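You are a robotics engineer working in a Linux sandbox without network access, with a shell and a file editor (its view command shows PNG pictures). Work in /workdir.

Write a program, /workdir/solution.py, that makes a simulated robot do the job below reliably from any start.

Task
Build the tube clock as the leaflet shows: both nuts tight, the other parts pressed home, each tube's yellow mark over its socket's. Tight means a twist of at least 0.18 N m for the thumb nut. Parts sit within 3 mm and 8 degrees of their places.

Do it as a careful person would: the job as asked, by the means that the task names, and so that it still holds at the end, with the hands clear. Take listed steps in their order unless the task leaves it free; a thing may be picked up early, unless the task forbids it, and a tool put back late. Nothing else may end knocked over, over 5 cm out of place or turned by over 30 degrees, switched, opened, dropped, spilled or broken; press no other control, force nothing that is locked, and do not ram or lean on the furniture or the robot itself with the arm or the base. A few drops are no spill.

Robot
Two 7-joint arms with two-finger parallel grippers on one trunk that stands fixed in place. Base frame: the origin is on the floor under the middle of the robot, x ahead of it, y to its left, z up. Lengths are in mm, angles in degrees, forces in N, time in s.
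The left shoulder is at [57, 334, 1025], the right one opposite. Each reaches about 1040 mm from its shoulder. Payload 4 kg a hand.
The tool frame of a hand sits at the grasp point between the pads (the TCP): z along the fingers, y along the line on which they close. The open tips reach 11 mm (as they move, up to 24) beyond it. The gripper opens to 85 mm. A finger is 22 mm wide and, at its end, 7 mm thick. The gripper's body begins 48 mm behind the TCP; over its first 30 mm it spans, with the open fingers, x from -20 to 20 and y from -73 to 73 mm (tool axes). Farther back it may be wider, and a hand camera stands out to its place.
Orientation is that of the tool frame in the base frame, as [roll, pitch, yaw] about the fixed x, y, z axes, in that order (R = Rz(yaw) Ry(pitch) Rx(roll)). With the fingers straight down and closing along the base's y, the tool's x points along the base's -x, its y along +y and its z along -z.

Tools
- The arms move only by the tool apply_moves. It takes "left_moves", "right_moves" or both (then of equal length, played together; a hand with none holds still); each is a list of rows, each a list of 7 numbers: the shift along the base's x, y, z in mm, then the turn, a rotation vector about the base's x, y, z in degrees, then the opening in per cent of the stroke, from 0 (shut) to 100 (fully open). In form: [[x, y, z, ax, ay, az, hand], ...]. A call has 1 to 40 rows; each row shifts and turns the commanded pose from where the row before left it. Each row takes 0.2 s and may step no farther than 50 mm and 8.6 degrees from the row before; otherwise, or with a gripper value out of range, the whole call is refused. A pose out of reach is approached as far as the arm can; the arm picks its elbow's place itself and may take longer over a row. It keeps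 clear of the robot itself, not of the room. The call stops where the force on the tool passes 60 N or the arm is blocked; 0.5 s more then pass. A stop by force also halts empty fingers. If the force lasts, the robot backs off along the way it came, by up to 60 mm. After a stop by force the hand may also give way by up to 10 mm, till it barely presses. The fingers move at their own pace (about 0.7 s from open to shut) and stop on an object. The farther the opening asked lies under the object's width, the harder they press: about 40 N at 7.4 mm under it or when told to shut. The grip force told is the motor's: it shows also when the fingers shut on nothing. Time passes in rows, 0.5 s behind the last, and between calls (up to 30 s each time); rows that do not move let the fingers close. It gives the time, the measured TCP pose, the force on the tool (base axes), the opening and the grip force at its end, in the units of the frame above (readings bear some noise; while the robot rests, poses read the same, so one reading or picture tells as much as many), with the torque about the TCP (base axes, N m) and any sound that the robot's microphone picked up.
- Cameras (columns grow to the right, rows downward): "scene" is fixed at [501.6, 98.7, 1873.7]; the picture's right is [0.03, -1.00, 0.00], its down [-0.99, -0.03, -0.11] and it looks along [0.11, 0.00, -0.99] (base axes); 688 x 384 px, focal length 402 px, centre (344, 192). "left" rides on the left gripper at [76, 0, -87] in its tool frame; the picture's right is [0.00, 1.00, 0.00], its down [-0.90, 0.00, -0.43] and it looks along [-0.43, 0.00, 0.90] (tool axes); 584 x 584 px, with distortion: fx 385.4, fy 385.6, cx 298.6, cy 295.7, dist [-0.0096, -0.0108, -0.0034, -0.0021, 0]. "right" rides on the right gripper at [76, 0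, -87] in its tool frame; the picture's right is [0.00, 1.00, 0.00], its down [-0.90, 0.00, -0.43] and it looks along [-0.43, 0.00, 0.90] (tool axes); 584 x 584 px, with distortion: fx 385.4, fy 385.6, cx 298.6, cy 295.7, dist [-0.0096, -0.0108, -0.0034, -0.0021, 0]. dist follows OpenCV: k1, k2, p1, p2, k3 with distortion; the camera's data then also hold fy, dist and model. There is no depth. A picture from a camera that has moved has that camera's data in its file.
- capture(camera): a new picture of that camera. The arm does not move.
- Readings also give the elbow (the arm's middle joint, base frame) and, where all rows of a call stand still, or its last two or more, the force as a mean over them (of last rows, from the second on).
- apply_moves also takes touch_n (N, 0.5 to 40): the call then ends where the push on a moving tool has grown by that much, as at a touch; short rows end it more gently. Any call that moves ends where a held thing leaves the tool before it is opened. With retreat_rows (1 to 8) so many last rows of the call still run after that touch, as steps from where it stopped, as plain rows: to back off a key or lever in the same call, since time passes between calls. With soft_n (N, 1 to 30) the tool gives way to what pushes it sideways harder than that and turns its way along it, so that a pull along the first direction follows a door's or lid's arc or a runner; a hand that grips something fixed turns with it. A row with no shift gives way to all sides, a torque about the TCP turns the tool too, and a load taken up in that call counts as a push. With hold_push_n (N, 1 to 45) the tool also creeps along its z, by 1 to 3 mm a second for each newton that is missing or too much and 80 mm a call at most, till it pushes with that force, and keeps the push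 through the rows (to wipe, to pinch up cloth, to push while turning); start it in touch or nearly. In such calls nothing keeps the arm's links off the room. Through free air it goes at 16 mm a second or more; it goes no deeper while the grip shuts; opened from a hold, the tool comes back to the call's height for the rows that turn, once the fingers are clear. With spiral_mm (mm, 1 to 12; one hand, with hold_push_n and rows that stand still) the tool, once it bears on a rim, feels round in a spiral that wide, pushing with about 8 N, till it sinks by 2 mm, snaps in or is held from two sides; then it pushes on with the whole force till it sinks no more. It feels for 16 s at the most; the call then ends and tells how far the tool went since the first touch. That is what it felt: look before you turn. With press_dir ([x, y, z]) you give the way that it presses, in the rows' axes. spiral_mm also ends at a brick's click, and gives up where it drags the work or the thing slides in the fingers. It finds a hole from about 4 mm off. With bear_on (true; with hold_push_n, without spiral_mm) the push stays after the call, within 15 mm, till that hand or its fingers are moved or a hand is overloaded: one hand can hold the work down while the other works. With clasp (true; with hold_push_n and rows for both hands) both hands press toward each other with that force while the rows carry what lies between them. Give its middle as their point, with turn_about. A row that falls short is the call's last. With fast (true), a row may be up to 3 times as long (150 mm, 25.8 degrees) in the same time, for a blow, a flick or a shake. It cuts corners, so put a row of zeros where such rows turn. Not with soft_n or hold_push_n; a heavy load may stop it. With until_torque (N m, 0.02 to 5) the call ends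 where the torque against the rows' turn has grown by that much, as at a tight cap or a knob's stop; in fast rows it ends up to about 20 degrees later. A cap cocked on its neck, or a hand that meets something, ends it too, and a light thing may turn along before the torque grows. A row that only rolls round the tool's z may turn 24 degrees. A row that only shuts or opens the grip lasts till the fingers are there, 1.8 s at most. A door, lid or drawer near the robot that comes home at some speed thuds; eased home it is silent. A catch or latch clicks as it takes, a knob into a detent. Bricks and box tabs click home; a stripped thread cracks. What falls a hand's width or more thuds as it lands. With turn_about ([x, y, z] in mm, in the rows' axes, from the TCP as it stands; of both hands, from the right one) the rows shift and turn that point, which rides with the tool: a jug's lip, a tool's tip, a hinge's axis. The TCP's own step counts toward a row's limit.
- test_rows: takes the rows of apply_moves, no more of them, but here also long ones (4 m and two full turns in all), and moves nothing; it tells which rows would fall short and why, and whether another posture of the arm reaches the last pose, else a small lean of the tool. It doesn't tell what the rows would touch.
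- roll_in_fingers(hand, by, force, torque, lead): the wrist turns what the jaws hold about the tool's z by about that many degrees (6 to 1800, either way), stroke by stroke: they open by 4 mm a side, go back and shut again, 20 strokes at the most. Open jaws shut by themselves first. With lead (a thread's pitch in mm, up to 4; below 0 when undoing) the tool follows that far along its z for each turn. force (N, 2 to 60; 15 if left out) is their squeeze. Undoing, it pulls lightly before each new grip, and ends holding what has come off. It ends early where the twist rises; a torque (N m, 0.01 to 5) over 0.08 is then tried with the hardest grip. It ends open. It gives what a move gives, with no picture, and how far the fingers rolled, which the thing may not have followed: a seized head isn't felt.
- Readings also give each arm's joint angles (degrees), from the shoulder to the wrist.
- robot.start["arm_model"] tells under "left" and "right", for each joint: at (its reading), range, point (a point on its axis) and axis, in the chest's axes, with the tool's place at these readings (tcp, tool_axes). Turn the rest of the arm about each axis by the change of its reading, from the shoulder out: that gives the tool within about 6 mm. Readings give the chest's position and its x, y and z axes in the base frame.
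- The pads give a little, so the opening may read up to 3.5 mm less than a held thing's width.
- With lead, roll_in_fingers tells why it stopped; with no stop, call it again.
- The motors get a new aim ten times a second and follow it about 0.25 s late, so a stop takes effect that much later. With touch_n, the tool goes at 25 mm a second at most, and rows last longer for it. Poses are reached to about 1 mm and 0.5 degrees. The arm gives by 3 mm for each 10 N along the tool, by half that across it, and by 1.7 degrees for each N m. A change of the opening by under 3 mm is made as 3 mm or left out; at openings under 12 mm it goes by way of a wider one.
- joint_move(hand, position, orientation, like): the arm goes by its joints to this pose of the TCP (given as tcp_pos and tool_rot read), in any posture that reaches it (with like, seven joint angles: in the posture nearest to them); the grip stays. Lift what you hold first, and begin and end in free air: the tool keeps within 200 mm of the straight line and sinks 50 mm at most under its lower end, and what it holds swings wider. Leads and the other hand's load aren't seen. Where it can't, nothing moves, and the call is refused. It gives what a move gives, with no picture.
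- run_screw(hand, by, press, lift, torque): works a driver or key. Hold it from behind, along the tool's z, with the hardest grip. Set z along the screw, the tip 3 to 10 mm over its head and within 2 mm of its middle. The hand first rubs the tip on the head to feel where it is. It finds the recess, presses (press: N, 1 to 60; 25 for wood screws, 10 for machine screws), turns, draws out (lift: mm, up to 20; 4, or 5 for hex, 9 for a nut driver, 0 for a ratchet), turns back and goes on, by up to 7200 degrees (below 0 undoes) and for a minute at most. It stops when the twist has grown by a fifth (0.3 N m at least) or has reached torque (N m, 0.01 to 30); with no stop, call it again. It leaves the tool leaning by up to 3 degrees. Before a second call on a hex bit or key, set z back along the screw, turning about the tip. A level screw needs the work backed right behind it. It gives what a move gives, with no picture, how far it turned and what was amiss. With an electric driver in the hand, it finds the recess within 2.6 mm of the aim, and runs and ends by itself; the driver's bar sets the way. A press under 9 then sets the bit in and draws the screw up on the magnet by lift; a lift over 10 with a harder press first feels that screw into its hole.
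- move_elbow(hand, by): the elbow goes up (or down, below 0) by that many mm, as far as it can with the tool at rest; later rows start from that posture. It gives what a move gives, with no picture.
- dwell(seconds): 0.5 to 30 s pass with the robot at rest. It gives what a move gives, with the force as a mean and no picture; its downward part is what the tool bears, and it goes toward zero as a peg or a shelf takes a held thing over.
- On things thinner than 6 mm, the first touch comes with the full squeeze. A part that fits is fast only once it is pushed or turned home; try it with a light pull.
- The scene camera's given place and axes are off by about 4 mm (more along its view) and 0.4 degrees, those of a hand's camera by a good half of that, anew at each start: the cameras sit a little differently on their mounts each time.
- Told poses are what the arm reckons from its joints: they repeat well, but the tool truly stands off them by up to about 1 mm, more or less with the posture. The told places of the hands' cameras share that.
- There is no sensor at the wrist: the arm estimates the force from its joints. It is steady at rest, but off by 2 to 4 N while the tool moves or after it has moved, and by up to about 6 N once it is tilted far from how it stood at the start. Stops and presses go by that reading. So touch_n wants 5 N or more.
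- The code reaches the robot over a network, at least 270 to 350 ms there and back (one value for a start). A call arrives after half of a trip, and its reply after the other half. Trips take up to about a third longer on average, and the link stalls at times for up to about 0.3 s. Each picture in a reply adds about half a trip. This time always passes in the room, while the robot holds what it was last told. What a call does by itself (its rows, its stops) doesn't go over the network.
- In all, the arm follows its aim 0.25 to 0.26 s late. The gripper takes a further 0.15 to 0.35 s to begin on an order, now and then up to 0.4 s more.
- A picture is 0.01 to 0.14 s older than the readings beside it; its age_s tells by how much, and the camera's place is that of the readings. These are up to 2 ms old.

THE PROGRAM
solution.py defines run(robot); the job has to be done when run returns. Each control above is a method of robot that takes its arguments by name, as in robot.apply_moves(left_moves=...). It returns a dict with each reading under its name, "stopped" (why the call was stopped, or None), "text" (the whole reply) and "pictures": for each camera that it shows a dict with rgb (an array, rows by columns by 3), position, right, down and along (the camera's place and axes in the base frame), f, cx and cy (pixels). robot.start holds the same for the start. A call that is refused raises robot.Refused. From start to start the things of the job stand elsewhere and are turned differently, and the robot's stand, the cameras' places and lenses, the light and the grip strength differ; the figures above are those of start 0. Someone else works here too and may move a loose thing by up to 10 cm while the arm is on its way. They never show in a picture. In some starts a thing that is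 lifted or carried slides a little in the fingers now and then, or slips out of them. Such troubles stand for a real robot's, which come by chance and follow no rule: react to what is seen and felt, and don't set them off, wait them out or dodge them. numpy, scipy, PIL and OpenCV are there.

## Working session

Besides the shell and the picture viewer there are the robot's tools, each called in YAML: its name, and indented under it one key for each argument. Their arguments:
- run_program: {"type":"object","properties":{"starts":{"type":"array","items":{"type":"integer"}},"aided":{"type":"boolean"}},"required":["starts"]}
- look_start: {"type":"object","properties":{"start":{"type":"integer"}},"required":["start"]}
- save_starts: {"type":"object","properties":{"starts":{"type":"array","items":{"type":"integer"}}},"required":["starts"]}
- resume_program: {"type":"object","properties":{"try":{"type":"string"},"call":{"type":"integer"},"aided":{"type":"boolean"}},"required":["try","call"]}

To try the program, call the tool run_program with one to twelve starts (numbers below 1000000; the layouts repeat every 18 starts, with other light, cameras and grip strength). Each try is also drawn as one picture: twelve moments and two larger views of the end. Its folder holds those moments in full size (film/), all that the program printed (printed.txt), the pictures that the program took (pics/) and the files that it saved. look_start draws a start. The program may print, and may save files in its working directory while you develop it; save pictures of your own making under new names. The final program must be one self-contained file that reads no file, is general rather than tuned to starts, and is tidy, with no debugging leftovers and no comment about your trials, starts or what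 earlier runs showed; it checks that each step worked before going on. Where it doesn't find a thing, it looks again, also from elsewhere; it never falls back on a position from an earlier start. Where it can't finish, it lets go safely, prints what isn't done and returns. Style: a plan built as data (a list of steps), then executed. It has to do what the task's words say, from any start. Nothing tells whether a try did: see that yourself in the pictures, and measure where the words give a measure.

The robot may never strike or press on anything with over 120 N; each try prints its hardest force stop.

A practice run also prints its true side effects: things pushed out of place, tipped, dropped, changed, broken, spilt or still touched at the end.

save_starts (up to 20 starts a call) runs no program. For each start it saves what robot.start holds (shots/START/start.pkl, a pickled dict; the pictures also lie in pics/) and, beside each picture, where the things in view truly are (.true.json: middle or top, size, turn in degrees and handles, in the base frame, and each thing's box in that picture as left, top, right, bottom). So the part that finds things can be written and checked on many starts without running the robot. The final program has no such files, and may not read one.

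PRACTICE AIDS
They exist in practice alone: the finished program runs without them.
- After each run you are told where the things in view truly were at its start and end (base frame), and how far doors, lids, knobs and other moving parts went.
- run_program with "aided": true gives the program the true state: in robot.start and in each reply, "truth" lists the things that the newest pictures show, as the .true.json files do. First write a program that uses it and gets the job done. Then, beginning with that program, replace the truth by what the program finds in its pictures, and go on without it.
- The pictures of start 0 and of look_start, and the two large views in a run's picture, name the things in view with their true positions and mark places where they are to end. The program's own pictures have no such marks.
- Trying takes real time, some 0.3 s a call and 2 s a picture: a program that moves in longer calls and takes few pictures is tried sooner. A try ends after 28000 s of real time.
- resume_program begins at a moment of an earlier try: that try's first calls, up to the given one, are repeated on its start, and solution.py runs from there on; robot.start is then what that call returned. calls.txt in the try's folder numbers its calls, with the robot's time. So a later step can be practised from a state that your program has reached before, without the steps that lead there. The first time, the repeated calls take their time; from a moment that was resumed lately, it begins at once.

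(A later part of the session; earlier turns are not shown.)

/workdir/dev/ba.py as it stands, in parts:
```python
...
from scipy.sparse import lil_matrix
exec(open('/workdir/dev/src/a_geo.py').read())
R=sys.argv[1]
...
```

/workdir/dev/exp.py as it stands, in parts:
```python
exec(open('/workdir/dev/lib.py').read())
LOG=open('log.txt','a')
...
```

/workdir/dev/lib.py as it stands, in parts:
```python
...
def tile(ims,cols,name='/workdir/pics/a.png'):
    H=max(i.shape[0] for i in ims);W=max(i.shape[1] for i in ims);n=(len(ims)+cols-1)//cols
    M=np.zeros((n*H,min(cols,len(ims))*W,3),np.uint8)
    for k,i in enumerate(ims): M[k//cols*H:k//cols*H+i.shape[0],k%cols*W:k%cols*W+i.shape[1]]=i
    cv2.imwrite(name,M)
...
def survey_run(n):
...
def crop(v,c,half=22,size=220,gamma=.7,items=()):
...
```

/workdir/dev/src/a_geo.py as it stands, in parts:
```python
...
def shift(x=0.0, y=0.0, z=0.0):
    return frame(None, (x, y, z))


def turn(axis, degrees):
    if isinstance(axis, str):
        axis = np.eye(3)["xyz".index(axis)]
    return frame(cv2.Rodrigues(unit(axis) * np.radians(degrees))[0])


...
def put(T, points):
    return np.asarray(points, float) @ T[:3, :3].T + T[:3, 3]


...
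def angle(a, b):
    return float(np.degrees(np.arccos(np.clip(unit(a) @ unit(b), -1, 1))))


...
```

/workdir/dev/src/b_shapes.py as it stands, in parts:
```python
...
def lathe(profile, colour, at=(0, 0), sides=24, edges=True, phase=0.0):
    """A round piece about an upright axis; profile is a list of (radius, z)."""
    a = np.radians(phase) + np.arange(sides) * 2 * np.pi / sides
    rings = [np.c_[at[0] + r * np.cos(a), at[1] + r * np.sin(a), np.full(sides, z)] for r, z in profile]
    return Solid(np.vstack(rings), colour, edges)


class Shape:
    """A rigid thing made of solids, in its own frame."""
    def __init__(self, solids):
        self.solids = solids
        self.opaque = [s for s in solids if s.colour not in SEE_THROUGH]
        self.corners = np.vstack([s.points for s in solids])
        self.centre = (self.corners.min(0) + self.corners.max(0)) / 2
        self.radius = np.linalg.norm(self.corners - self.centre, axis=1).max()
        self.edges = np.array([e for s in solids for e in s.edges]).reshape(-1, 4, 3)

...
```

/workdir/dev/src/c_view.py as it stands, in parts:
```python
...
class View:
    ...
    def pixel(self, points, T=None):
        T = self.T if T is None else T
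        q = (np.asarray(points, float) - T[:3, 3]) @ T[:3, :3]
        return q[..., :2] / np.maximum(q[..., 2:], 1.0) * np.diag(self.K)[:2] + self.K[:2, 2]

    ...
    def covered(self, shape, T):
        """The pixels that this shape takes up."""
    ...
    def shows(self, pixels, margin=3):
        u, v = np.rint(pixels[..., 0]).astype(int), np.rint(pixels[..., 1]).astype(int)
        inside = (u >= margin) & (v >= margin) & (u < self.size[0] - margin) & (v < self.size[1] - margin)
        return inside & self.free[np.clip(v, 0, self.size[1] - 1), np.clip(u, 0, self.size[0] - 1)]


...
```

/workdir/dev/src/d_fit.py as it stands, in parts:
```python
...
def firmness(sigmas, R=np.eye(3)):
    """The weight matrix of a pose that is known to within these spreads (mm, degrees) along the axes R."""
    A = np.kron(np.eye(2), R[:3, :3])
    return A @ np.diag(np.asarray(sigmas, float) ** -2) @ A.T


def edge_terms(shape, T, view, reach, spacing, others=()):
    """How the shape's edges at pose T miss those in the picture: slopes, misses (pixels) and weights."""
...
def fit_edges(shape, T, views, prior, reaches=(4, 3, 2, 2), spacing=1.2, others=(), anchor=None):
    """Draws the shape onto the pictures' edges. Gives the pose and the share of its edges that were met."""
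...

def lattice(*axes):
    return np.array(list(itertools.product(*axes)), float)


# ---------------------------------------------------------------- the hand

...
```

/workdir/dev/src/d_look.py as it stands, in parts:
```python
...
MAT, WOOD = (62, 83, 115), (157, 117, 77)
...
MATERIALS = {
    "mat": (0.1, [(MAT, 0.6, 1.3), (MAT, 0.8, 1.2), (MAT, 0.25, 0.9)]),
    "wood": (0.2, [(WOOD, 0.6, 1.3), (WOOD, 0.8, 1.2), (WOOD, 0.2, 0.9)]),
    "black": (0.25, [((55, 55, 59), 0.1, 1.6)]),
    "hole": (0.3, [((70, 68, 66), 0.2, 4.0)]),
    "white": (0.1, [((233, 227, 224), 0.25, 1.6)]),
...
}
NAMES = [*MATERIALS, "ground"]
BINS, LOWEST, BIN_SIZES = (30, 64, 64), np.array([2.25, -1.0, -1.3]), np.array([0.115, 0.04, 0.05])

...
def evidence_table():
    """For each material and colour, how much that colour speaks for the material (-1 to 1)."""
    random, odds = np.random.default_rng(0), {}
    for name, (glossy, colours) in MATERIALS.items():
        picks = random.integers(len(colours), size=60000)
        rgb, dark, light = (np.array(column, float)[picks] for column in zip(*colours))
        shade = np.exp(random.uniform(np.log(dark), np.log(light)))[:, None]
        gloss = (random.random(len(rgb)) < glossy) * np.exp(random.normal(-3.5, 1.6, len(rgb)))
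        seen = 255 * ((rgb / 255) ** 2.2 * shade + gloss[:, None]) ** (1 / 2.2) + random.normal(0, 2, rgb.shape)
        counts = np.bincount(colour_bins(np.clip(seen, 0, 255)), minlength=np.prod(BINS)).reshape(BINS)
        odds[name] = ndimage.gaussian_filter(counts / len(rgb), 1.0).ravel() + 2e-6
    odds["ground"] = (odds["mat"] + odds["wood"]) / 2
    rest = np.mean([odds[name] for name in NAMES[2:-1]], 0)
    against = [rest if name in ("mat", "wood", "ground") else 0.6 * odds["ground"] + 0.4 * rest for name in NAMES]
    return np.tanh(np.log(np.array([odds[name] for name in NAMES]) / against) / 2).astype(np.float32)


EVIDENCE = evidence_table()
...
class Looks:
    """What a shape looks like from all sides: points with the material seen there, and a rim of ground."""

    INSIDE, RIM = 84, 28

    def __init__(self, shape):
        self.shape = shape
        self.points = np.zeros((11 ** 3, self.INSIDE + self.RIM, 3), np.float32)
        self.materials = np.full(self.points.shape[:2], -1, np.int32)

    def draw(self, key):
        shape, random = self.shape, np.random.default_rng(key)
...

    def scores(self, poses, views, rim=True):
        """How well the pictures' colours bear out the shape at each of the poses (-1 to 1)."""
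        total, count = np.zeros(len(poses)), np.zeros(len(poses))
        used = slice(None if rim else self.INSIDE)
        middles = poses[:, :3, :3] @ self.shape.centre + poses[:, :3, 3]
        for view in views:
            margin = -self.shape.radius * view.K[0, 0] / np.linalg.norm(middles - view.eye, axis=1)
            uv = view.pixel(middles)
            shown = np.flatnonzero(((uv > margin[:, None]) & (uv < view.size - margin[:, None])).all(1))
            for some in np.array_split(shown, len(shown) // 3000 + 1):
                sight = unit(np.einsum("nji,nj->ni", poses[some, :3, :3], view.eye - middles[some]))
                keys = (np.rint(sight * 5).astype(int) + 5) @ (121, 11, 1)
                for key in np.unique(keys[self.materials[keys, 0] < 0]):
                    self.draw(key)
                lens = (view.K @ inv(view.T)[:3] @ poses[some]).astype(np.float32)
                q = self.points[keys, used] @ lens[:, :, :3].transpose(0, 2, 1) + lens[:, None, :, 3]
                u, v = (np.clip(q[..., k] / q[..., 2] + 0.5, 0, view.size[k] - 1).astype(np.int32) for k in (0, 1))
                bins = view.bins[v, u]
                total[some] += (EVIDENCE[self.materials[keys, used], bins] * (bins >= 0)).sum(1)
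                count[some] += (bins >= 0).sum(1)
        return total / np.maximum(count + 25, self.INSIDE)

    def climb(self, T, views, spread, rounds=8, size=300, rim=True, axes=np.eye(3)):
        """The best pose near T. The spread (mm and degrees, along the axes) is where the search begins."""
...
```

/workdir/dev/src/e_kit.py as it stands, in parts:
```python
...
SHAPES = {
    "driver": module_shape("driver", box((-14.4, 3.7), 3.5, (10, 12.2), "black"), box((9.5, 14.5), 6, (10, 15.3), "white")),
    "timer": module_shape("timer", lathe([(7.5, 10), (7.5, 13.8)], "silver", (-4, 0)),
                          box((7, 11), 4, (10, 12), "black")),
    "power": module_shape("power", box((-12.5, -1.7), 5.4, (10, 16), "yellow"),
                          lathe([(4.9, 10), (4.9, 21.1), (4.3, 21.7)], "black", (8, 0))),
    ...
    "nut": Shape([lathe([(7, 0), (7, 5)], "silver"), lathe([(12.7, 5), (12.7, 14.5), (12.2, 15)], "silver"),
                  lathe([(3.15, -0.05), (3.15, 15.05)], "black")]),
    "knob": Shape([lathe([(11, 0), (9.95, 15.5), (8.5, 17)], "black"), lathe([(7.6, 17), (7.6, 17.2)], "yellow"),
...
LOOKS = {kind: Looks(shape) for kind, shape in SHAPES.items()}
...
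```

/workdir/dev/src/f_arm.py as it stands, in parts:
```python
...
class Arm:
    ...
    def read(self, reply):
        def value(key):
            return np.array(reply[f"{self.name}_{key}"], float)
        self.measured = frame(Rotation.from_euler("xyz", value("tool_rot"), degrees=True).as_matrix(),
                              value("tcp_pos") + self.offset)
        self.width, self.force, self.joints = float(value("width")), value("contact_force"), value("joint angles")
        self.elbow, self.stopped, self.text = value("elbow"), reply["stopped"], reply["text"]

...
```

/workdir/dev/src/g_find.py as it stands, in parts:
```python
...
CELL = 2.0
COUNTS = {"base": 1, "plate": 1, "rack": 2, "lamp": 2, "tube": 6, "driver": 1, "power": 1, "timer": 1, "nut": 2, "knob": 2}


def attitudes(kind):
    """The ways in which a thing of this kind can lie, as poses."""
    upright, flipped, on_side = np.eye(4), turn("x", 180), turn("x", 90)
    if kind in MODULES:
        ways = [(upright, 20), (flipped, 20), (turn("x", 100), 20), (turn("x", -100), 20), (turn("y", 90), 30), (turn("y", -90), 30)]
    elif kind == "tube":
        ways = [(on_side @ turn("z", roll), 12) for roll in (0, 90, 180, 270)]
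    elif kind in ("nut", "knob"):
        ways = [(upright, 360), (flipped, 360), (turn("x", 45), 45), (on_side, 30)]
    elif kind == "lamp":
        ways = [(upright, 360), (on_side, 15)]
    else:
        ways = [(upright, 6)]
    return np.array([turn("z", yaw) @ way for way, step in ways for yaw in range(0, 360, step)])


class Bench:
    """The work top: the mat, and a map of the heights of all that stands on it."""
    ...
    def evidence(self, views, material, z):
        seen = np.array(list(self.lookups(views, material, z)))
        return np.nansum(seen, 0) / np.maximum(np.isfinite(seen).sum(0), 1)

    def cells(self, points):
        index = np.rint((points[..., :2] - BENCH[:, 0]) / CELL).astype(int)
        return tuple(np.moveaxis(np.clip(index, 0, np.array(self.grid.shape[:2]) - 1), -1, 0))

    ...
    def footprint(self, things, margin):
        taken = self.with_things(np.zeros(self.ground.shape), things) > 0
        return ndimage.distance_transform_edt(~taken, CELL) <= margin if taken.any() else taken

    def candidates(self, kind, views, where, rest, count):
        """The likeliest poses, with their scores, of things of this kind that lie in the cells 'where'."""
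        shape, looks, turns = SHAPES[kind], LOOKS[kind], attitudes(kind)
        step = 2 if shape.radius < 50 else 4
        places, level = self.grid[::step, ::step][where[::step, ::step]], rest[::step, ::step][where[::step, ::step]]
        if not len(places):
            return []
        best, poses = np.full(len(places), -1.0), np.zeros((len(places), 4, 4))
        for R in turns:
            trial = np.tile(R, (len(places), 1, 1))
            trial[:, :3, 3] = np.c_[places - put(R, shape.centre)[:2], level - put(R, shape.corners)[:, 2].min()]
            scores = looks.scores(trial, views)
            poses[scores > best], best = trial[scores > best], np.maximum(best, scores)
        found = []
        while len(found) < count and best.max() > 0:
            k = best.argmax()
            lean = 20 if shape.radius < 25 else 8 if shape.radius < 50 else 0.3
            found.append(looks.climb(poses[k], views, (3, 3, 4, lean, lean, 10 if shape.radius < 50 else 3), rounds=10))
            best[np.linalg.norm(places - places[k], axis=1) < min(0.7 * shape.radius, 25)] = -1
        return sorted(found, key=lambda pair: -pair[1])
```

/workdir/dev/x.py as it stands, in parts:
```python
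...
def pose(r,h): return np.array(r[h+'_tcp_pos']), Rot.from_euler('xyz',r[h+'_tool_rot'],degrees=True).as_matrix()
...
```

```bash
cd /workdir; python - <<'EOF'
p='dev/src/d_look.py'; s=open(p).read()
s=s.replace('''    return np.tanh(np.log(np.array([odds[name] for name in NAMES]) / against) / 2).astype(np.float32)
''','''    table = np.tanh(np.log(np.array([odds[name] for name in NAMES]) / against) / 2).astype(np.float32)
    table[:, EXPLAINED] = 0.3 * (np.array(NAMES) == "ground")
    return table
''').replace('''NAMES = [*MATERIALS, "ground"]
''','''NAMES, EXPLAINED = [*MATERIALS, "ground"], 0
''')
open(p,'w').write(s)
p='dev/src/g_find.py'; s=open(p).read()
s+='''

def explain(views, shape, T):
    """Marks the pixels that a known thing accounts for, so that they speak for nothing else."""
    for view in views:
        for colour in {solid.colour for solid in shape.solids} - {"clear"}:
            piece = Shape([solid for solid in shape.solids if solid.colour == colour])
            mask = cv2.dilate(view.covered(piece, T).astype(np.uint8), np.ones((3, 3))) > 0
            mask[mask] = (EVIDENCE[NAMES.index(colour)][view.bins[mask]] > 0) & (view.bins[mask] >= 0)
            view.bins[mask] = EXPLAINED
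'''
open(p,'w').write(s)
EOF
cat > /tmp/t.py <<'EOF'
exec(open('/workdir/dev/lib.py').read())
for n in map(int,sys.argv[1:]):
    t0=time.time()
    arms,S,C,T=survey_run(n); vs=[a.view(p['pic']) for a,p in S]
    b=Bench(vs); near=b.footprint([(Shape([b.mat]),np.eye(4))],110)&b.on_table
    out={}; s='start %d '%n
    for kind,cnt in COUNTS.items():
        fg=ndimage.binary_dilation(b.evidence(vs,'ground',b.ground+9)<0,iterations=1 if kind not in('base','plate','rack') else 3)&near
        c=b.candidates(kind,vs,fg,b.ground+(12 if kind=='plate' else 0),cnt+4); out[kind]=[]
        tr=np.array([t['centre'] for t in T if kind in t['name']] or [[0,0,0]]); s+='|'+kind[:2]; sh=SHAPES[kind]
        for k in range(min(cnt+1,len(c))):
            sc=LOOKS[kind].scores(np.array([P for P,_ in c]),vs); i=sc.argmax(); P=c.pop(i)[0]
            m=put(P,sh.centre); e=np.linalg.norm(tr-m,axis=1).min()
            P2,met=fit_edges(sh,P,vs,firmness([3,3,3,6,6,6] if sh.radius<50 else [3,3,3,.2,.2,2]),(4,3,2,2),1.5); e2=np.linalg.norm(tr-put(P2,sh.centre),axis=1).min()
            s+=' %s%.0f/%.0f%s'%('*' if k==cnt else '',100*sc[i],100*met,'' if e2<3.5 or len(tr)==1 and tr[0,2]==0 else '(%.0f)'%e2 if e2<12 else 'X'); out[kind].append((P2,sc[i],met))
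            if k<cnt: explain(vs,sh,P2)
        if kind in('base','plate'): near&=~b.footprint([(sh,out[kind][0][0])],2)
    print(s,round(time.time()-t0),flush=True)
    pickle.dump(out,open(f'/tmp/cand{n}.pk','wb'))
EOF
export OMP_NUM_THREADS=1; (python /tmp/t.py 18 19 20 21 22 23 24 25 26 > /tmp/o1 &  python /tmp/t.py 27 28 29 30 31 32 33 34 35 > /tmp/o2; wait); cat /tmp/o1 /tmp/o2
```

```text
start 18 |ba 49/43 *10/20|pl 66/80 *11/61X|ra 76/34 75/35 *16/28|la 40/79 40/83 *15/17X|tu 64/63 63/67 63/61 57/66 40/32X 40/71 *34/32X|dr 74/82 *31/19X|po 57/88 *16/10X|ti 64/73 *33/24X|nu 65/64 64/59 *45/28X|kn 57/85 52/38X *49/65 60
start 19 |ba 48/48|pl 62/60 *8/40X|ra 76/58 70/36 *13/50|la 41/73 40/79 *24/15X|tu 70/57 67/54 65/56 63/35 61/43 59/40 *35/16X|dr 71/76 *19/40X|po 37/76 *14/32X|ti 63/72 *22/43X|nu 59/44(7) 53/33(8) *52/32X|kn 46/70 39/34X *36/32X 53
start 20 |ba 55/59 *8/20|pl 70/80 *15/54X|ra 75/24 72/28 *13/17|la 50/83 48/83 *26/16X|tu 63/56 59/71 59/46 59/56 52/72 50/13X *48/78|dr 70/80 *19/17X|po 54/86 *16/10X|ti 59/77 *18/14X|nu 61/68 49/32X *48/46|kn 58/76 53/84 *43/25X 42
start 21 |ba 49/41 *20/10|pl 69/95 *10/61X|ra 75/23 75/29 *21/18|la 44/79 43/73 *24/10X|tu 70/48 60/41 60/52 58/38 51/6X 48/24 *46/45|dr 67/48 *34/24X|po 57/83 *15/11X|ti 61/69 *42/24X|nu 62/49(7) 60/38(5) *46/33X|kn 61/25X 43/46 *41/53 47
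start 22 |ba 49/33|pl 70/41 *10/24X|ra 74/38 73/24 *14/25|la 44/82 44/82 *24/20X|tu 71/48 62/49 62/60 57/67 57/53 43/47 *33/29X|dr 61/48 *15/27X|po 48/51 *16/29X|ti 51/55 *22/50X|nu 62/38(8) 54/40(8) *48/41X|kn 49/49 38/25X *38/28X 52
start 23 |ba 64/68 *13/23|pl 66/86 *11/67X|ra 77/48 76/42 *12/38|la 42/79 40/81 *28/26X|tu 67/54 66/69 66/66 64/52 51/46 38/5X *35/52|dr 69/78 *34/25X|po 49/63 *21/5X|ti 65/78 *36/10X|nu 57/47(9) 52/42 *46/35X|kn 61/81 54/87 *53/6X 41
start 24 |ba 54/51 *10/17|pl 69/78 *15/50X|ra 74/46 71/39 *15/35|la 48/84 45/78 *25/17X|tu 68/54 66/52 60/62 59/56 58/64 52/58 *41/12X|dr 65/48 *24/16X|po 54/78 *15/25X|ti 65/62(4) *19/17X|nu 51/55 49/45(9) *47/34X|kn 51/32X 46/26X *46/67 44
start 25 |ba 63/53 *14/22|pl 77/80 *12/59X|ra 78/28 77/23 *13/22|la 41/69 40/70 *21/14X|tu 68/51 64/51 63/48 60/54 60/44 37/12X *32/29|dr 71/54 *38/21X|po 41/53 *27/3X|ti 66/77 *35/17X|nu 66/43(4) 64/39 *51/20X|kn 62/76 55/81 *53/5X 49
start 26 |ba 50/46 *8/20|pl 66/71(4) *15/53X|ra 74/39 71/33 *16/37|la 45/81 42/77 *24/19X|tu 64/53 64/65 64/66 62/49 61/47 61/56 *41/15X|dr 55/64 *18/22X|po 56/67 *18/16X|ti 62/56 *17/13X|nu 63/64 45/25X *44/36X|kn 50/38X 54/37X *43/40X 40
start 27 |ba 52/52 *7/18|pl 68/60 *13/43X|ra 72/35 70/33 *18/27|la 45/66 43/78 *23/18X|tu 69/58 68/52 66/50 65/54 63/49 63/43 *44/6X|dr 63/68 *25/17X|po 58/87 *24/24X|ti 54/86 *26/16X|nu 59/44(5) 52/49(10) *50/27X|kn 57/53X 52/85 *52/21X 62
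start 28 |ba 57/42 *9/20|pl 70/78 *11/60X|ra 73/25 69/25 *11/20|la 45/70 44/66 *28/7X|tu 67/53 66/46 64/41 62/44 60/57 37/12X *33/1X|dr 63/54 *23/7X|po 46/84 *27/5X|ti 49/63 *20/23X|nu 59/51(6) 43/22X *40/18X|kn 58/79 52/7X *39/90 46
start 29 |ba 52/60|pl 66/58 *9/36X|ra 76/48 74/27 *12/22|la 44/85 43/75 *19/17X|tu 67/55 65/63 64/65 61/57 58/71 47/68 *41/20X|dr 72/83 *18/36X|po 50/64 *17/20X|ti 34/31(4) *29/43X|nu 64/66 62/46(6) *47/39X|kn 54/77 50/82 *46/20X 50
start 30 |ba 53/41 *9/17|pl 68/74 *17/53X|ra 74/33 73/29 *17/28|la 43/80 40/75 *29/15X|tu 71/61 65/57 65/55 61/56 59/52 40/74 *39/11X|dr 69/78 *23/18X|po 54/67 *18/29X|ti 19/22X *17/27X|nu 59/49 55/47 *50/33X|kn 50/66 50/30X *49/21X 50
start 31 |ba 52/70 *12/24|pl 70/66 *18/49X|ra 75/38 72/33 *13/31|la 45/77 45/83 *26/15X|tu 67/64 65/55 63/56 62/55 58/60 55/55 *37/27X|dr 67/73 *22/18X|po 18/9X *16/20X|ti 64/75 *15/39X|nu 60/45 47/36(8) *45/35X|kn 67/77 61/82 *48/32X 42
start 32 |ba 44/49 *8/15|pl 69/92 *13/55X|ra 76/37 70/28 *15/6|la 46/60 46/73 *28/11X|tu 70/58 68/46 67/46 64/51 62/51 44/14X *32/15X|dr 70/69 *21/28X|po 51/77 *22/16X|ti 57/67 *17/11X|nu 55/39(4) 53/48(9) *43/33X|kn 53/24X 43/85 *37/37X 54
start 33 |ba 55/68 *9/22|pl 69/66 *16/49X|ra 74/35 73/26 *13/28|la 48/76 44/81 *27/15X|tu 72/53 67/59 67/69 67/70 67/64 58/74 *50/8X|dr 70/88 *28/20X|po 53/91 *17/30X|ti 67/79 *27/18X|nu 59/47 53/28X *52/24X|kn 60/37X 54/23X *48/30X 45
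start 34 |ba 53/47 *9/16|pl 70/74 *18/48X|ra 74/15 73/14 *11/12|la 42/59 41/62 *26/10X|tu 68/46 67/45 60/45 59/39 59/35 42/10X *41/38|dr 66/67 *17/18X|po 62/82 *16/8X|ti 64/77 *17/5X|nu 54/40(5) 48/38(6) *48/25X|kn 59/65 50/62 *45/27X 50
start 35 |ba 54/58 *9/23|pl 72/80 *17/51X|ra 77/40 76/26 *18/26|la 46/83 44/78 *23/12X|tu 68/55 66/61 56/62 52/72 49/62 44/55 *36/11X|dr 70/80 *21/20X|po 43/84 *16/30X|ti 70/78 *18/13X|nu 58/47 57/40(6) *44/30X|kn 61/76 50/36X *46/85 45
```

```bash
cd /workdir; cat > /tmp/v.py <<'EOF'
exec(open('/workdir/dev/lib.py').read())
ims=[]
def best(vs,c):
    return min(vs,key=lambda v:np.linalg.norm(v.pixel(np.array(c,float))-[292,190]))
for n in map(int,sys.argv[1:]):
    arms,S,C,T=survey_run(n); vs=[a.view(p['pic']) for a,p in S]; out=pickle.load(open(f'/tmp/cand{n}.pk','rb'))
    for kind,cnt in COUNTS.items():
        tr=np.array([t['centre'] for t in T if kind in t['name']]); sh=SHAPES[kind]
        if not len(tr): continue
        ms=np.array([put(o[0],sh.centre) for o in out[kind][:cnt]] or [[0,0,0]])
        for o,m in zip(out[kind],ms):
            e=np.linalg.norm(tr-m,axis=1).min()
            if e>6: im=crop(best(vs,m),m,40,150,items=[(sh,o[0])]); cv2.putText(im,'%d %s %.0f z%.0f'%(n,kind,min(e,99),m[2]),(3,12),0,.4,(0,255,255)); ims.append(im)
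        for c in tr:
            if np.linalg.norm(ms-c,axis=1).min()>12: im=crop(best(vs,c),c,40,150); cv2.putText(im,'%d miss %s'%(n,kind),(3,12),0,.4,(0,255,0)); ims.append(im)
print(len(ims))
if ims: tile(ims[:60],12)
EOF
python /tmp/v.py 18 19 20 21 23 24 25 26 28 30 31 32 33 34
```

```text
61
```

View /workdir/pics/a.png

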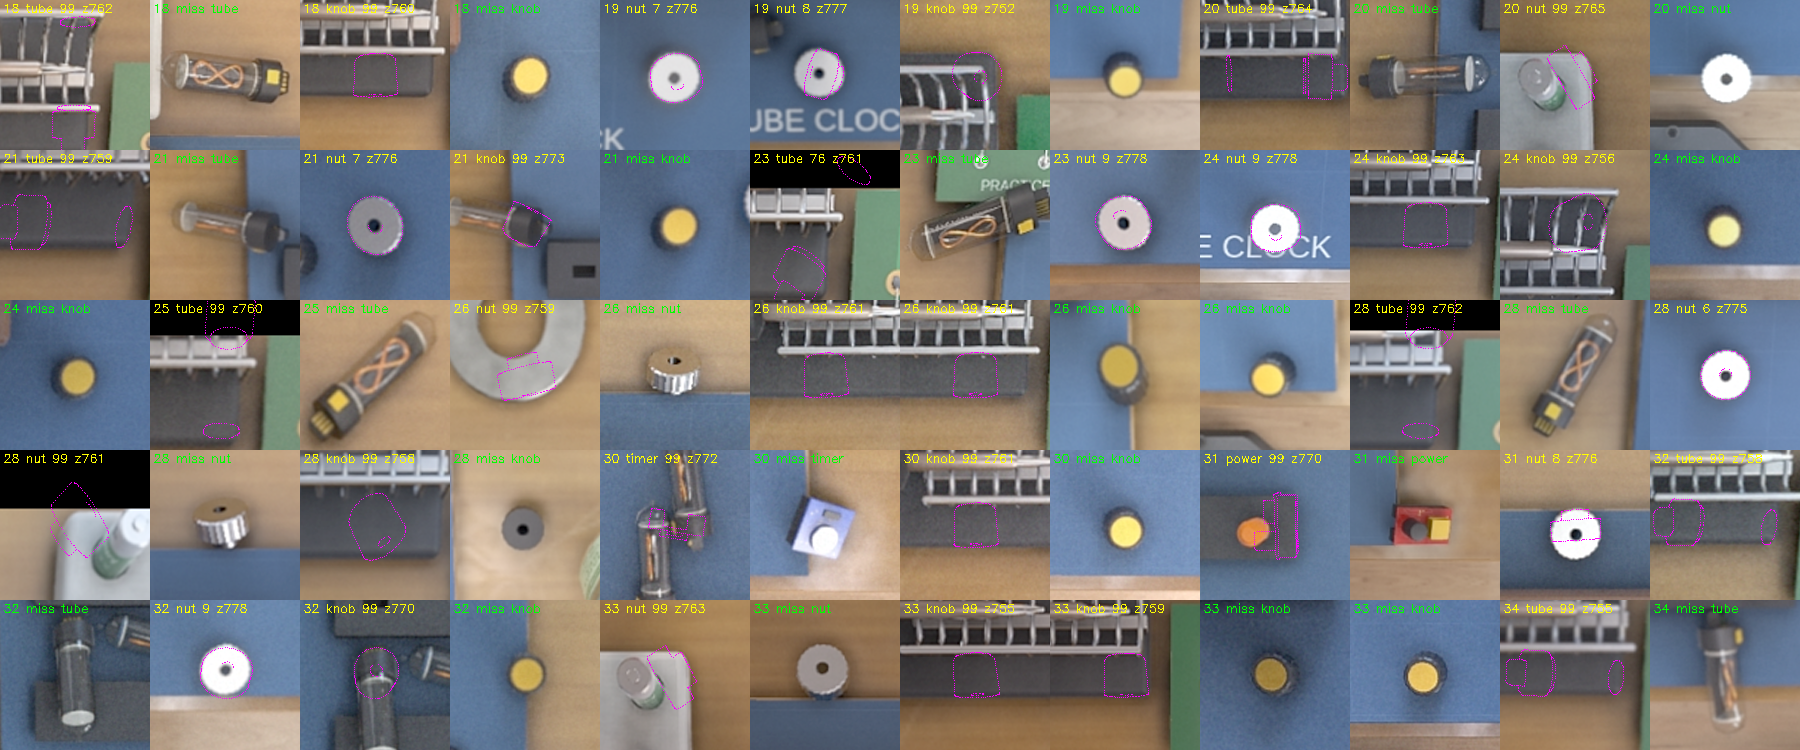

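```bash
cd /workdir; python - <<'EOF'
p='dev/src/d_look.py'; s=open(p).read()
s=s.replace('''        seen = 255 * ((rgb / 255) ** 2.2 * shade + gloss[:, None]) ** (1 / 2.2) + random.normal(0, 2, rgb.shape)
''','''        seen = 255 * ((rgb / 255) ** 2.2 * shade + gloss[:, None]) ** (1 / 2.2) + random.normal(0, 2, rgb.shape)
        if name not in ("mat", "wood"):
            blur = np.maximum(random.uniform(-0.7, 0.45, len(rgb)), 0)[:, None]
            seen += blur * (0.85 * np.array([MAT, MAT, WOOD])[random.integers(3, size=len(rgb))] - seen)
''').replace('''"hole": (0.3, [((70, 68, 66), 0.2, 4.0)]),''','''"hole": (0.1, [((70, 68, 66), 0.1, 3.0), ((75, 82, 95), 0.2, 2.0)]),''').replace('INSIDE, RIM = 84, 28','INSIDE, RIM = 80, 40')
open(p,'w').write(s)
p='dev/src/e_kit.py'; s=open(p).read()
s=s.replace('''lathe([(3.15, -0.05), (3.15, 15.05)], "black")''','''lathe([(3.15, -0.05), (3.15, 15.05)], "hole")''')
open(p,'w').write(s)
EOF
cat > /tmp/t2.py <<'EOF'
exec(open('/workdir/dev/lib.py').read())
for n,kind in ((31,'power'),(30,'timer')):
    arms,S,C,T=survey_run(n); vs=[a.view(p['pic']) for a,p in S]; t=[t for t in T if kind in t['name']][0]; c=np.array(t['centre'])
    b=Bench(vs); print(b.mat.points[:,:2].min(0),b.evidence(vs,'ground',b.ground+9)[b.cells(c)])
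    P=shift(*c)@turn('z',t['yaw'])@shift(*-SHAPES[kind].centre)
    print([(i,v.pixel(c).round(),LOOKS[kind].climb(P,[v],(3,3,4,20,20,10))[1]) for i,v in enumerate(vs) if v.shows(v.pixel(c))])
    P,sc=LOOKS[kind].climb(P,vs,(3,3,4,20,20,10)); print(sc,put(P,SHAPES[kind].centre),c,angle(P[:3,2],UP))
EOF
python /tmp/t2.py
```

```text
[ 504. -358.] -0.677314043045044
[(8, array([272., 276.]), 0.3464055028455011), (9, array([489., 274.]), 0.5336739901838632), (12, array([463., 479.]), 0.506935060486313), (13, array([277., 479.]), 0.43665655728044184)]
0.48977745211854273 [ 513.8  -374.21  767.79] [ 514. -375.  767.] 26.02241111834068
[ 502. -358.] -0.8333122134208679
[(8, array([256., 251.]), 0.3994633641736261), (9, array([475., 255.]), 0.6596492898875269), (12, array([448., 462.]), 0.6070481650849693), (13, array([262., 462.]), 0.34661870496026403)]
0.5205466057643418 [ 527.08 -365.98  764.95] [ 529. -368.  764.] 33.20012579198345
```

```bash
cd /workdir; python - <<'EOF'
p='dev/src/g_find.py'; s=open(p).read()
a=s.index('    def candidates('); b=s.index('def explain(')
s=s[:a]+'''    def occupied(self, views):
        """The cells that show something other than the mat or the table."""
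        return (self.evidence(views, "ground", self.ground + 9) < 0) & self.on_table

    def candidates(self, kind, views, where, rest, count):
        """The likeliest poses of things of this kind that lie in the cells 'where' on the heights 'rest'."""
        shape, turns = SHAPES[kind], attitudes(kind)
        keyed = np.max([self.evidence(views, material, rest + 9) for material in KEY_COLOURS[kind]], 0) > 0.2
        where = where & (ndimage.distance_transform_edt(~keyed, CELL) < 0.5 * shape.radius)
        step = 2 if shape.radius < 50 else 4
        places = self.grid[::step, ::step][where[::step, ::step]]
        if not len(places):
            return []
        poses = np.tile(turns[:, None], (1, len(places), 1, 1))
        for R, trial in zip(turns, poses):
            trial[:, :2, 3] = places - put(R, shape.centre)[:2]
            under = put(R, shape.hull)
            trial[:, 2, 3] = (rest[self.cells(trial[:, None, :3, 3] + under)] - under[:, 2]).max(1)
        scores, found = np.array([LOOKS[kind].scores(trial, views) for trial in poses]), []
        while len(found) < count and scores.max() > 0.05:
            a, k = np.unravel_index(scores.argmax(), scores.shape)
            found.append(settle(kind, poses[a, k], views, 3, 18 if shape.radius < 25 else 8))
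            alike = turns[:, :3, 2] @ turns[a, :3, 2] > 0.65
            scores[np.ix_(alike, np.linalg.norm(places - places[k], axis=1) < min(0.7 * shape.radius, 25))] = -1
        return found

    def search(self, kind, views, where, rest, count):
        """Up to so many things of this kind, each as its pose and how sure it is."""
        poses, found = self.candidates(kind, views, where, rest, 3 * count + 5), []
        while poses and len(found) < count:
            merits = [merit(kind, T, views) + 0.05 * (T[2, 2] > 0.97) for T in poses]
            T = poses[np.argmax(merits)]
            found.append((T, max(merits)))
            explain(views, SHAPES[kind], T)
            poses = [P for P in poses if np.linalg.norm(put(P, SHAPES[kind].centre) - put(T, SHAPES[kind].centre)) > 14]
        return found


def best_spin(kind, T, views, rim=True):
    """Of the poses that differ from T by a turn about the part's own z, the one that the colours bear out best."""
    spins = np.array([T @ turn("z", spin) for spin in range(0, 360, SPIN_STEPS.get(kind, 360))])
    return spins[(LOOKS[kind].scores(spins, views, rim) + 0.01 * (np.arange(len(spins)) == 0)).argmax()]


def settle(kind, T, views, mm, degrees):
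    """The pose of a lying thing that is known to within about so many mm and degrees."""
    big = SHAPES[kind].radius > 50
    spread = np.array([mm, mm, mm, 0.2, 0.2, degrees / 3] if big else [mm, mm, mm, degrees, degrees, degrees])
    T, _ = LOOKS[kind].climb(T, views, spread)
    T, _ = LOOKS[kind].climb(best_spin(kind, T, views), views, spread / 2, rounds=4)
    return fit_edges(SHAPES[kind], T, views, firmness(spread / 2), (4, 3, 2, 2), 1.5 if big else 1.0)[0]


def merit(kind, T, views):
    """How well the pictures' colours and edges bear out a thing at this pose."""
    _, miss, weight = map(np.concatenate, zip(*(edge_terms(SHAPES[kind], T, view, 2, 1.5) for view in views)))
    return LOOKS[kind].scores(T[None], views)[0] + 0.5 * ((np.abs(miss) < 1) * weight).sum() / (len(miss) + 10)


'''+s[b:]
s=s.replace('''def attitudes(kind):''','''KEY_COLOURS = {"base": ["white"], "plate": ["brass"], "rack": ["black"], "lamp": ["orange"], "tube": ["black"],
               "driver": ["green"], "power": ["red", "yellow"], "timer": ["navy"], "nut": ["silver"],
               "knob": ["black", "yellow"]}
SPIN_STEPS = {"driver": 180, "power": 180, "timer": 90, "tube": 15, "base": 180}


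def attitudes(kind):''').replace('''"knob": 2}


KEY''','''"knob": 2}
KEY''').replace('''(turn("y", 90), 30), (turn("y", -90), 30)]''','''(turn("y", 90), 30), (turn("y", -90), 30)]
        ways += [(turn(axis, lean), 30) for axis in "xy" for lean in (-32, 32)]''').replace('''for roll in (0, 90, 180, 270)]''','''for roll in (90, 180, 270)] + [(turn("x", lean), 12) for lean in (76, 104)]''')
open(p,'w').write(s)
p='dev/src/b_shapes.py'; s=open(p).read()
s=s.replace('''        self.centre = (self.corners.min(0)''','''        self.hull = self.corners[np.unique((lattice(*[(-1, -0.4, 0.4, 1)] * 3) @ self.corners.T).argmax(1))]
        self.centre = (self.corners.min(0)''')
open(p,'w').write(s)
p='dev/src/d_fit.py'; s=open(p).read()
f='''def lattice(*axes):
    return np.array(list(itertools.product(*axes)), float)


'''
s=s.replace(f,''); open(p,'w').write(s)
open('dev/src/a_geo.py','a').write('\n\n'+f.rstrip()+'\n')
EOF
cat > /tmp/t.py <<'EOF'
exec(open('/workdir/dev/lib.py').read())
for n in map(int,sys.argv[1:]):
    t0=time.time()
    arms,S,C,T=survey_run(n); vs=[a.view(p['pic']) for a,p in S]
    b=Bench(vs); near=b.footprint([(Shape([b.mat]),np.eye(4))],110)
    out={}; s='%d '%n
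    for kind,cnt in COUNTS.items():
        fg=b.occupied(vs)
        if kind=='lamp':
            deep=ndimage.distance_transform_edt(ndimage.binary_closing(fg),CELL)>21; big=ndimage.distance_transform_edt(~deep,CELL)<=21; near&=~big
        fg=ndimage.binary_dilation(fg,iterations=1 if kind not in('base','plate','rack') else 3)&near
        keep=[v.bins.copy() for v in vs]
        c=b.search(kind,vs,fg,b.ground+(12 if kind=='plate' else 0),cnt+1); out[kind]=c
        for v,k in zip(vs,keep): v.bins=k
        tr=np.array([t['centre'] for t in T if kind in t['name']] or [[0,0,0]]); s+='|'+kind[:2]; sh=SHAPES[kind]
        for k,(P,sc) in enumerate(c):
            e2=np.linalg.norm(tr-put(P,sh.centre),axis=1).min()
            s+=' %s%.0f%s'%('*' if k==cnt else '',100*sc,'' if e2<3.5 or len(tr)==1 and tr[0,2]==0 else '(%.0f)'%e2 if e2<12 else 'X')
            if k<cnt: explain(vs,sh,P)
        if kind in('base','plate'): near&=~b.footprint([(sh,out[kind][0][0])],2)
    print(s,round(time.time()-t0),flush=True)
    pickle.dump(out,open(f'/tmp/cand{n}.pk','wb'))
EOF
cat > /tmp/all.sh <<'EOF'
export OMP_NUM_THREADS=1; (python $1 18 19 20 21 22 23 24 25 26 > /tmp/o1 &  python $1 27 28 29 30 31 32 33 34 35 > /tmp/o2; wait); cat /tmp/o1 /tmp/o2
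EOF
bash /tmp/all.sh /tmp/t.py
```

```text
18 |ba 74 *26|pl 98 *41X|ra 88 86 *39|la 85 84 *25X|tu 108 103 101 96 84 77 *41X|dr 119|po 98 *33X|ti 92 *37X|nu 95 89(5) *52X|kn 115 101 *34X 54
19 |ba 77|pl 91 *38X|ra 105 88 *47|la 83 80 *26X|tu 104 102 94 91 83 80 *30X|dr 111 *41X|po 84 *33X|ti 107 *26X|nu 78 77(9) *57X|kn 106 87 *46X 54
20 |ba 89 *28|pl 110 *44X|ra 85 85 *34|la 95 91 *26X|tu 101 100 91 90 83 82 *46X|dr 114|po 97 *34X|ti 105 *31X|nu 95 80 *58X|kn 115 111 *46X 43
21 |ba 66 *32|pl 110 *47X|ra 83 82 *40|la 86 82 *26X|tu 88 87 83 80 71 62 *39X|dr 80 *-6X|po 93 *26X|ti 101 *30X|nu 90 89(7)|kn 83 83 *37X 49
22 |ba 69|pl 94 *30X|ra 90 81 *36|la 90 85 *26X|tu 97 96 92 88 85(6) 82 *36X|dr 88 *31X|po 79(4) *31X|ti 87 *37X|nu 76 69(5) *52X|kn 99 96 *35X 50
23 |ba 97 *32|pl 108 *44X|ra 93 91 *39|la 88 84 *34X|tu 101 94 93 79 67 46X *32X|dr 111 *30X|po 84 *39X|ti 108 *24X|nu 79(7) 73(7)|kn 117 116 *44X 51
24 |ba 92 *32|pl 102 *48X|ra 88 82 *44|la 93 86 *32X|tu 93 92 93 90 90 82 *44X|dr 89 *13X|po 103 *28X|ti 96(4) *33X|nu 79 63 *56X|kn 101 96 *60X 38
25 |ba 85 *36|pl 114 *40X|ra 86 82 *31|la 80 78 *25X|tu 94 89 88 87 81 67X *63|dr 109 *11X|po 67 *36X|ti 111|nu 87 82(4)|kn 116 105 *39X 46
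26 |ba 87 *31|pl 93(4) *41X|ra 94 88 *43|la 92 82 *25X|tu 99 98 98 88 82 76 *44X|dr 85 *20X|po 91 *31X|ti 99 *35X|nu 95 65X *56X|kn 108 101 *40X 43
27 |ba 80 *24|pl 93 *40X|ra 89 84 *40|la 87 87 *35X|tu 100 96 93 92 87 82 *41X|dr 105 *31X|po 103 *37X|ti 101 *38X|nu 79(7) 73(8) *59X|kn 114 111 *42X 58
28 |ba 77 *33|pl 106 *38X|ra 80 70 *27|la 85 81 *25X|tu 93 88 84 84 82 68 *50X|dr 84 *26X|po 91 *34X|ti 81 *28X|nu 86(7) 52X *48X|kn 111 94 *38X 43
29 |ba 88|pl 99 *32X|ra 101 87 *45|la 86 85 *24X|tu 101 101 96 95 93 93 *41X|dr 117|po 91 *36X|ti 109 *34X|nu 99 88(7)|kn 116 108 *55X 56
30 |ba 84 *29|pl 100 *45X|ra 86 79 *35|la 88 79 *27X|tu 103 96 95 91 88 88 *39X|dr 118 *19X|po 89 *36X|ti 89 *32X|nu 80 70 *58X|kn 108 102 *41X 48
31 |ba 89 *32|pl 95 *39X|ra 85 84 *38|la 86 85 *29X|tu 98 97 94 88 88 81 *37X|dr 99 *13X|po 82 *42X|ti 113|nu 81 68(6) *57X|kn 117 115 *58X 43
32 |ba 74 *21|pl 102 *40X|ra 91 81 *35|la 86 82 *24X|tu 99 96 94 93 81 61 *37X|dr 111|po 98 *35X|ti 99 *38X|nu 87 74 *55X|kn 105 100 *44X 52
33 |ba 93 *29|pl 95 *41X|ra 87 85 *35|la 92 85 *22X|tu 106 104 102 99 96 94 *42X|dr 121|po 105 *34X|ti 102 *33X|nu 84 81 *63X|kn 113 96 *37X 48
34 |ba 81 *25|pl 103 *50X|ra 77 73 *28|la 74 73 *28X|tu 93 89 85 75 72 62 *38X|dr 101 *15X|po 103 *30X|ti 111 *32X|nu 94 78 *64X|kn 97 96 *33X 46
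35 |ba 87 *32|pl 107 *45X|ra 90 89 *39|la 88 87 *28X|tu 99 93 93 91 79 77 *38X|dr 111 *13X|po 92 *37X|ti 117|nu 90 79 *48X|kn 106 104 *43X 43
```

```bash
cd /workdir; python /tmp/v.py 19 21 22 23 25 26 27 28 29 31; python - <<'EOF'
exec(open('/workdir/dev/lib.py').read())
# fit the nut's and rack's measures
obs=[];poses=[]
for n in (26,28,33):
    arms,S,C,T=survey_run(n); t=[t for t in T if 'nut' in t['name'] and t['tilt']>5][0]; c=np.array(t['centre'])
    vs=[a.view(p['pic']) for a,p in S+C]; vs=[v for v in vs if v.shows(v.pixel(c),20)]
    print(n,t['tilt'],[(round(LOOKS['nut'].climb(shift(*c)@turn('y',t['tilt'])@shift(0,0,-7.5),[v],(2,2,2,10,10,10))[1],2)) for v in vs])
EOF
```

```text
18
26 57 [0.34, 0.3, 0.36, 0.49]
28 54 [0.41, 0.27, 0.43, 0.53]
33 24 [0.59, 0.51, 0.53, 0.51]
```

View /workdir/pics/a.png

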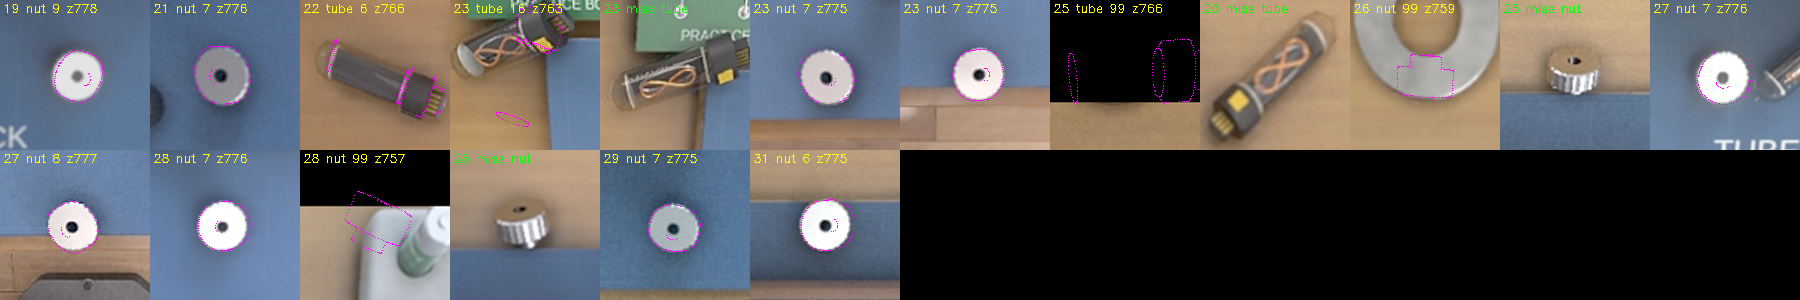

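```bash
cd /workdir; python - <<'EOF'
p='dev/src/d_look.py'; s=open(p).read()
s=s.replace('INSIDE, RIM = 80, 40','INSIDE, RIM = 70, 56').replace('np.maximum(count + 25, self.INSIDE)','np.maximum(count + 25, self.INSIDE + self.RIM * rim)')
open(p,'w').write(s)
p='dev/src/e_kit.py'; s=open(p).read()
s=s.replace('''lathe([(3.15, -0.05), (3.15, 15.05)], "hole")''','''lathe([(3.15, -0.05), (3.15, 0)], "hole"), lathe([(3.15, 15), (3.15, 15.05)], "hole")''')
open(p,'w').write(s)
p='dev/src/g_find.py'; s=open(p).read()
s=s.replace('''            merits = [merit(kind, T, views) + 0.05 * (T[2, 2] > 0.97) for T in poses]
''','''            merits = [merit(kind, T, views) - self.oddness(kind, T, rest) for T in poses]
''').replace('''    def search(''','''    def oddness(self, kind, T, rest):
        """What speaks against a pose: that it floats or is sunk, or isn't upright."""
        under = put(T, SHAPES[kind].hull)
        floating = abs((under[:, 2] - rest[self.cells(under)]).min())
        return np.clip(0.03 * (floating - 2), 0, 0.15) + 0.05 * (kind != "tube" and T[2, 2] < 0.97)

    def search(''')
open(p,'w').write(s)
EOF
bash /tmp/all.sh /tmp/t.py | sed 's/|ba[^|]*|pl[^|]*|ra[^|]*|la[^|]*//'
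```

```text
Still running in the background as job /tmp/bash_jobs.1000/dd948c948fd6 (pid 2692).
```

```bash
cat /tmp/bash_jobs.1000/dd948c948fd6/stdout /tmp/bash_jobs.1000/dd948c948fd6/stderr
```

```text
18 |tu 109 106 97 97 93 38X *32X|dr 113 *23X|po 92 *29X|ti 92 *37X|nu 95 90 *32X|kn 110 98 *48X 68
19 |tu 105 103 94 93 88 85 *43X|dr 111 *35X|po 84 *30X|ti 104 *33X|nu 75 66(8) *25X|kn 103 85 *49X 68
20 |tu 103 97 97 90 89 89 *38X|dr 108|po 98 *35X|ti 104 *35X|nu 93 79 *43X|kn 113 112 *35X 62
21 |tu 97 85 84 81 72 71 *34X|dr 77 *20X|po 88 *26X|ti 99 *35X|nu 93 92|kn 84 80 *33X 64
22 |tu 100 98 92 86(4) 86 84 *39X|dr 84 *26X|po 73 *31X|ti 84 *30X|nu 86 69(5) *20X|kn 98 86 *39X 74
23 |tu 99 91 87 84 55X 39X *37X|dr 104 *25X|po 83 *30X|ti 108 *27X|nu 81 66(7)|kn 117 111 *36X 67
24 |tu 98 96 96 95 95 87 *39X|dr 82 *8X|po 97 *32X|ti 89(4) *34X|nu 75 74 *47X|kn 98 92 *33X 63
25 |tu 102 95 92 90 84 79 *69X|dr 102 *25X|po 59 *39X|ti 108 *25X|nu 82 81(4)|kn 117 105 *29X 63
26 |tu 103 100 100 88 87 75 *41X|dr 73 *22X|po 91 *31X|ti 95 *35X|nu 90 45X *42X|kn 108 93 *38X 57
27 |tu 102 101 95 88 86 83 *46X|dr 101 *29X|po 100 *38X|ti 91 *38X|nu 76(4) 68 *24X|kn 112 108 *49X 68
28 |tu 93 92 87 80 80 78 *52X|dr 80 *12X|po 82 *35X|ti 70 *31X|nu 79(7) 54X *35X|kn 110 74 *44X 69
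29 |tu 102 102 99 95 95 87 *43X|dr 115 *13X|po 89 *40X|ti 104 *41X|nu 102 84(6)|kn 110 109 *57X 75
30 |tu 104 99 96 93 89 89 *40X|dr 116 *25X|po 81 *38X|ti 82 *27X|nu 77 68 *34X|kn 104 101 *38X 63
31 |tu 100 97 94 91 87 84 *37X|dr 98 *17X|po 78 *32X|ti 109|nu 84 40X *38(10)|kn 115 110 *37X 59
32 |tu 101 100 85 83(4) 80 71 *40X|dr 109 *16X|po 92 *36X|ti 98 *40X|nu 87 71(4)|kn 99 93 *40X 66
33 |tu 107 106 105 103 99 94 *32X|dr 119|po 106 *34X|ti 98 *32X|nu 94 86 *47X|kn 114 94 *31X 69
34 |tu 94 90 84 84 78 52 *34X|dr 95 *18X|po 100 *32X|ti 109 *34X|nu 88 79 *35X|kn 93 92 *30X 68
35 |tu 99 97 89 88 80 68(7) *40X|dr 106 *15X|po 87 *36X|ti 119|nu 92 88|kn 102 99 *35X 63
```

```bash
cd /workdir; python - <<'EOF'
p='dev/src/d_look.py'; s=open(p).read()
s=s.replace('INSIDE, RIM = 70, 56','INSIDE, RIM = 72, 32')
s=s.replace('''    def scores(self, poses, views, rim=True):
        """How well the pictures' colours bear out the shape at each of the poses (-1 to 1)."""
        total, count = np.zeros(len(poses)), np.zeros(len(poses))
        used = slice(None if rim else self.INSIDE)
''','''    def scores(self, poses, views, rim=1.0):
        """How well the pictures' colours bear out the shape at each of the poses (-1 to 1); rim weighs the rim."""
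        total, count = np.zeros(len(poses)), np.zeros(len(poses))
        weights = np.r_[np.ones(self.INSIDE), np.full(self.RIM, rim)].astype(np.float32)
''').replace('self.points[keys, used]','self.points[keys]').replace('''                total[some] += (EVIDENCE[self.materials[keys, used], bins] * (bins >= 0)).sum(1)
                count[some] += (bins >= 0).sum(1)
''','''                total[some] += (EVIDENCE[self.materials[keys], bins] * (bins >= 0)) @ weights
                count[some] += (bins >= 0) @ weights
''').replace('self.INSIDE + self.RIM * rim)','weights.sum())').replace('rim=True','rim=1.0')
open(p,'w').write(s)
p='dev/src/g_find.py'; s=open(p).read()
s=s.replace('rim=True','rim=1.0').replace('< 0.5 * shape.radius)','< 0.7 * shape.radius - 5)')
s=s.replace('''    big = SHAPES[kind].radius > 50
''','''    big, views = SHAPES[kind].radius > 50, showing(views, SHAPES[kind], T)
    if not views:
        return T
''').replace('''    _, miss, weight = map(''','''    views = showing(views, SHAPES[kind], T)
    if not views:
        return -1.0
    _, miss, weight = map(''').replace('LOOKS[kind].scores(T[None], views)[0]','LOOKS[kind].scores(T[None], views, 2.5)[0]')
s=s.replace('''def best_spin(''','''def showing(views, shape, T):
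    return [view for view in views if view.shows(view.pixel(put(T, shape.hull))).mean() > 0.25]


def best_spin(''').replace('''    for view in views:
        for colour in {solid.colour for solid in shape.solids} - {"clear"}:
            piece = Shape([solid for solid in shape.solids if solid.colour == colour])
''','''    for colour in {solid.colour for solid in shape.solids} - {"clear"}:
        piece = Shape([solid for solid in shape.solids if solid.colour == colour])
        for view in (view for view in views if view.shows(view.pixel(put(T, piece.corners))).any()):
''')
open(p,'w').write(s)
s=open('/tmp/t.py').read()
s=s.replace("&near\n","&near if kind in('base','plate','rack') else near&b.on_table\n")
open('/tmp/t.py','w').write(s)
EOF
OMP_NUM_THREADS=1 python -m cProfile -s tottime /tmp/t.py 23 | head -22 | cut -c1-170
```

```text
23 |ba 98 *-100|pl 96 *51X|ra 86 83 *47|la 79 74 *33X|tu 112 101 95 82 58(8) 45X *45X|dr 105 *30X|po 89 *40X|ti 110 *25X|nu 74(6) 72 *30X|kn 119 115 *54X 79
         8565176 function calls (8549052 primitive calls) in 80.382 seconds

   Ordered by: internal time

   ncalls  tottime  percall  cumtime  percall filename:lineno(function)
     2745   37.205    0.014   61.353    0.022 d_look.py:111(scores)
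     3139    5.134    0.002   12.707    0.004 d_look.py:87(draw)
   250435    4.314    0.000    4.314    0.000 {method 'reduce' of 'numpy.ufunc' objects}
    50490    3.603    0.000    4.078    0.000 c_view.py:25(pixel)
    60417    3.361    0.000    5.002    0.000 d_look.py:127(<genexpr>)
    34998    3.005    0.000    5.265    0.000 b_shapes.py:21(entry)
    73305    2.063    0.000    2.151    0.000 _methods.py:98(_clip)
       10    1.511    0.151   72.367    7.237 g_find.py:77(candidates)
   177689    1.119    0.000    1.119    0.000 {method 'astype' of 'numpy.ndarray' objects}
      345    1.074    0.003    3.683    0.011 g_find.py:43(lookups)
     1236    1.036    0.001    1.783    0.001 g_find.py:54(cells)
    89181    0.813    0.000    2.176    0.000 _linalg.py:2623(norm)
     3360    0.582    0.000    2.028    0.001 c_view.py:58(edge_matches)
    23404    0.516    0.000    1.668    0.000 numeric.py:1556(cross)
    19822    0.502    0.000    0.640    0.000 _index_tricks_impl.py:344(__getitem__)
     3154    0.482    0.000    0.482    0.000 {built-in method scipy.ndimage._nd_image.euclidean_feature_transform}
```

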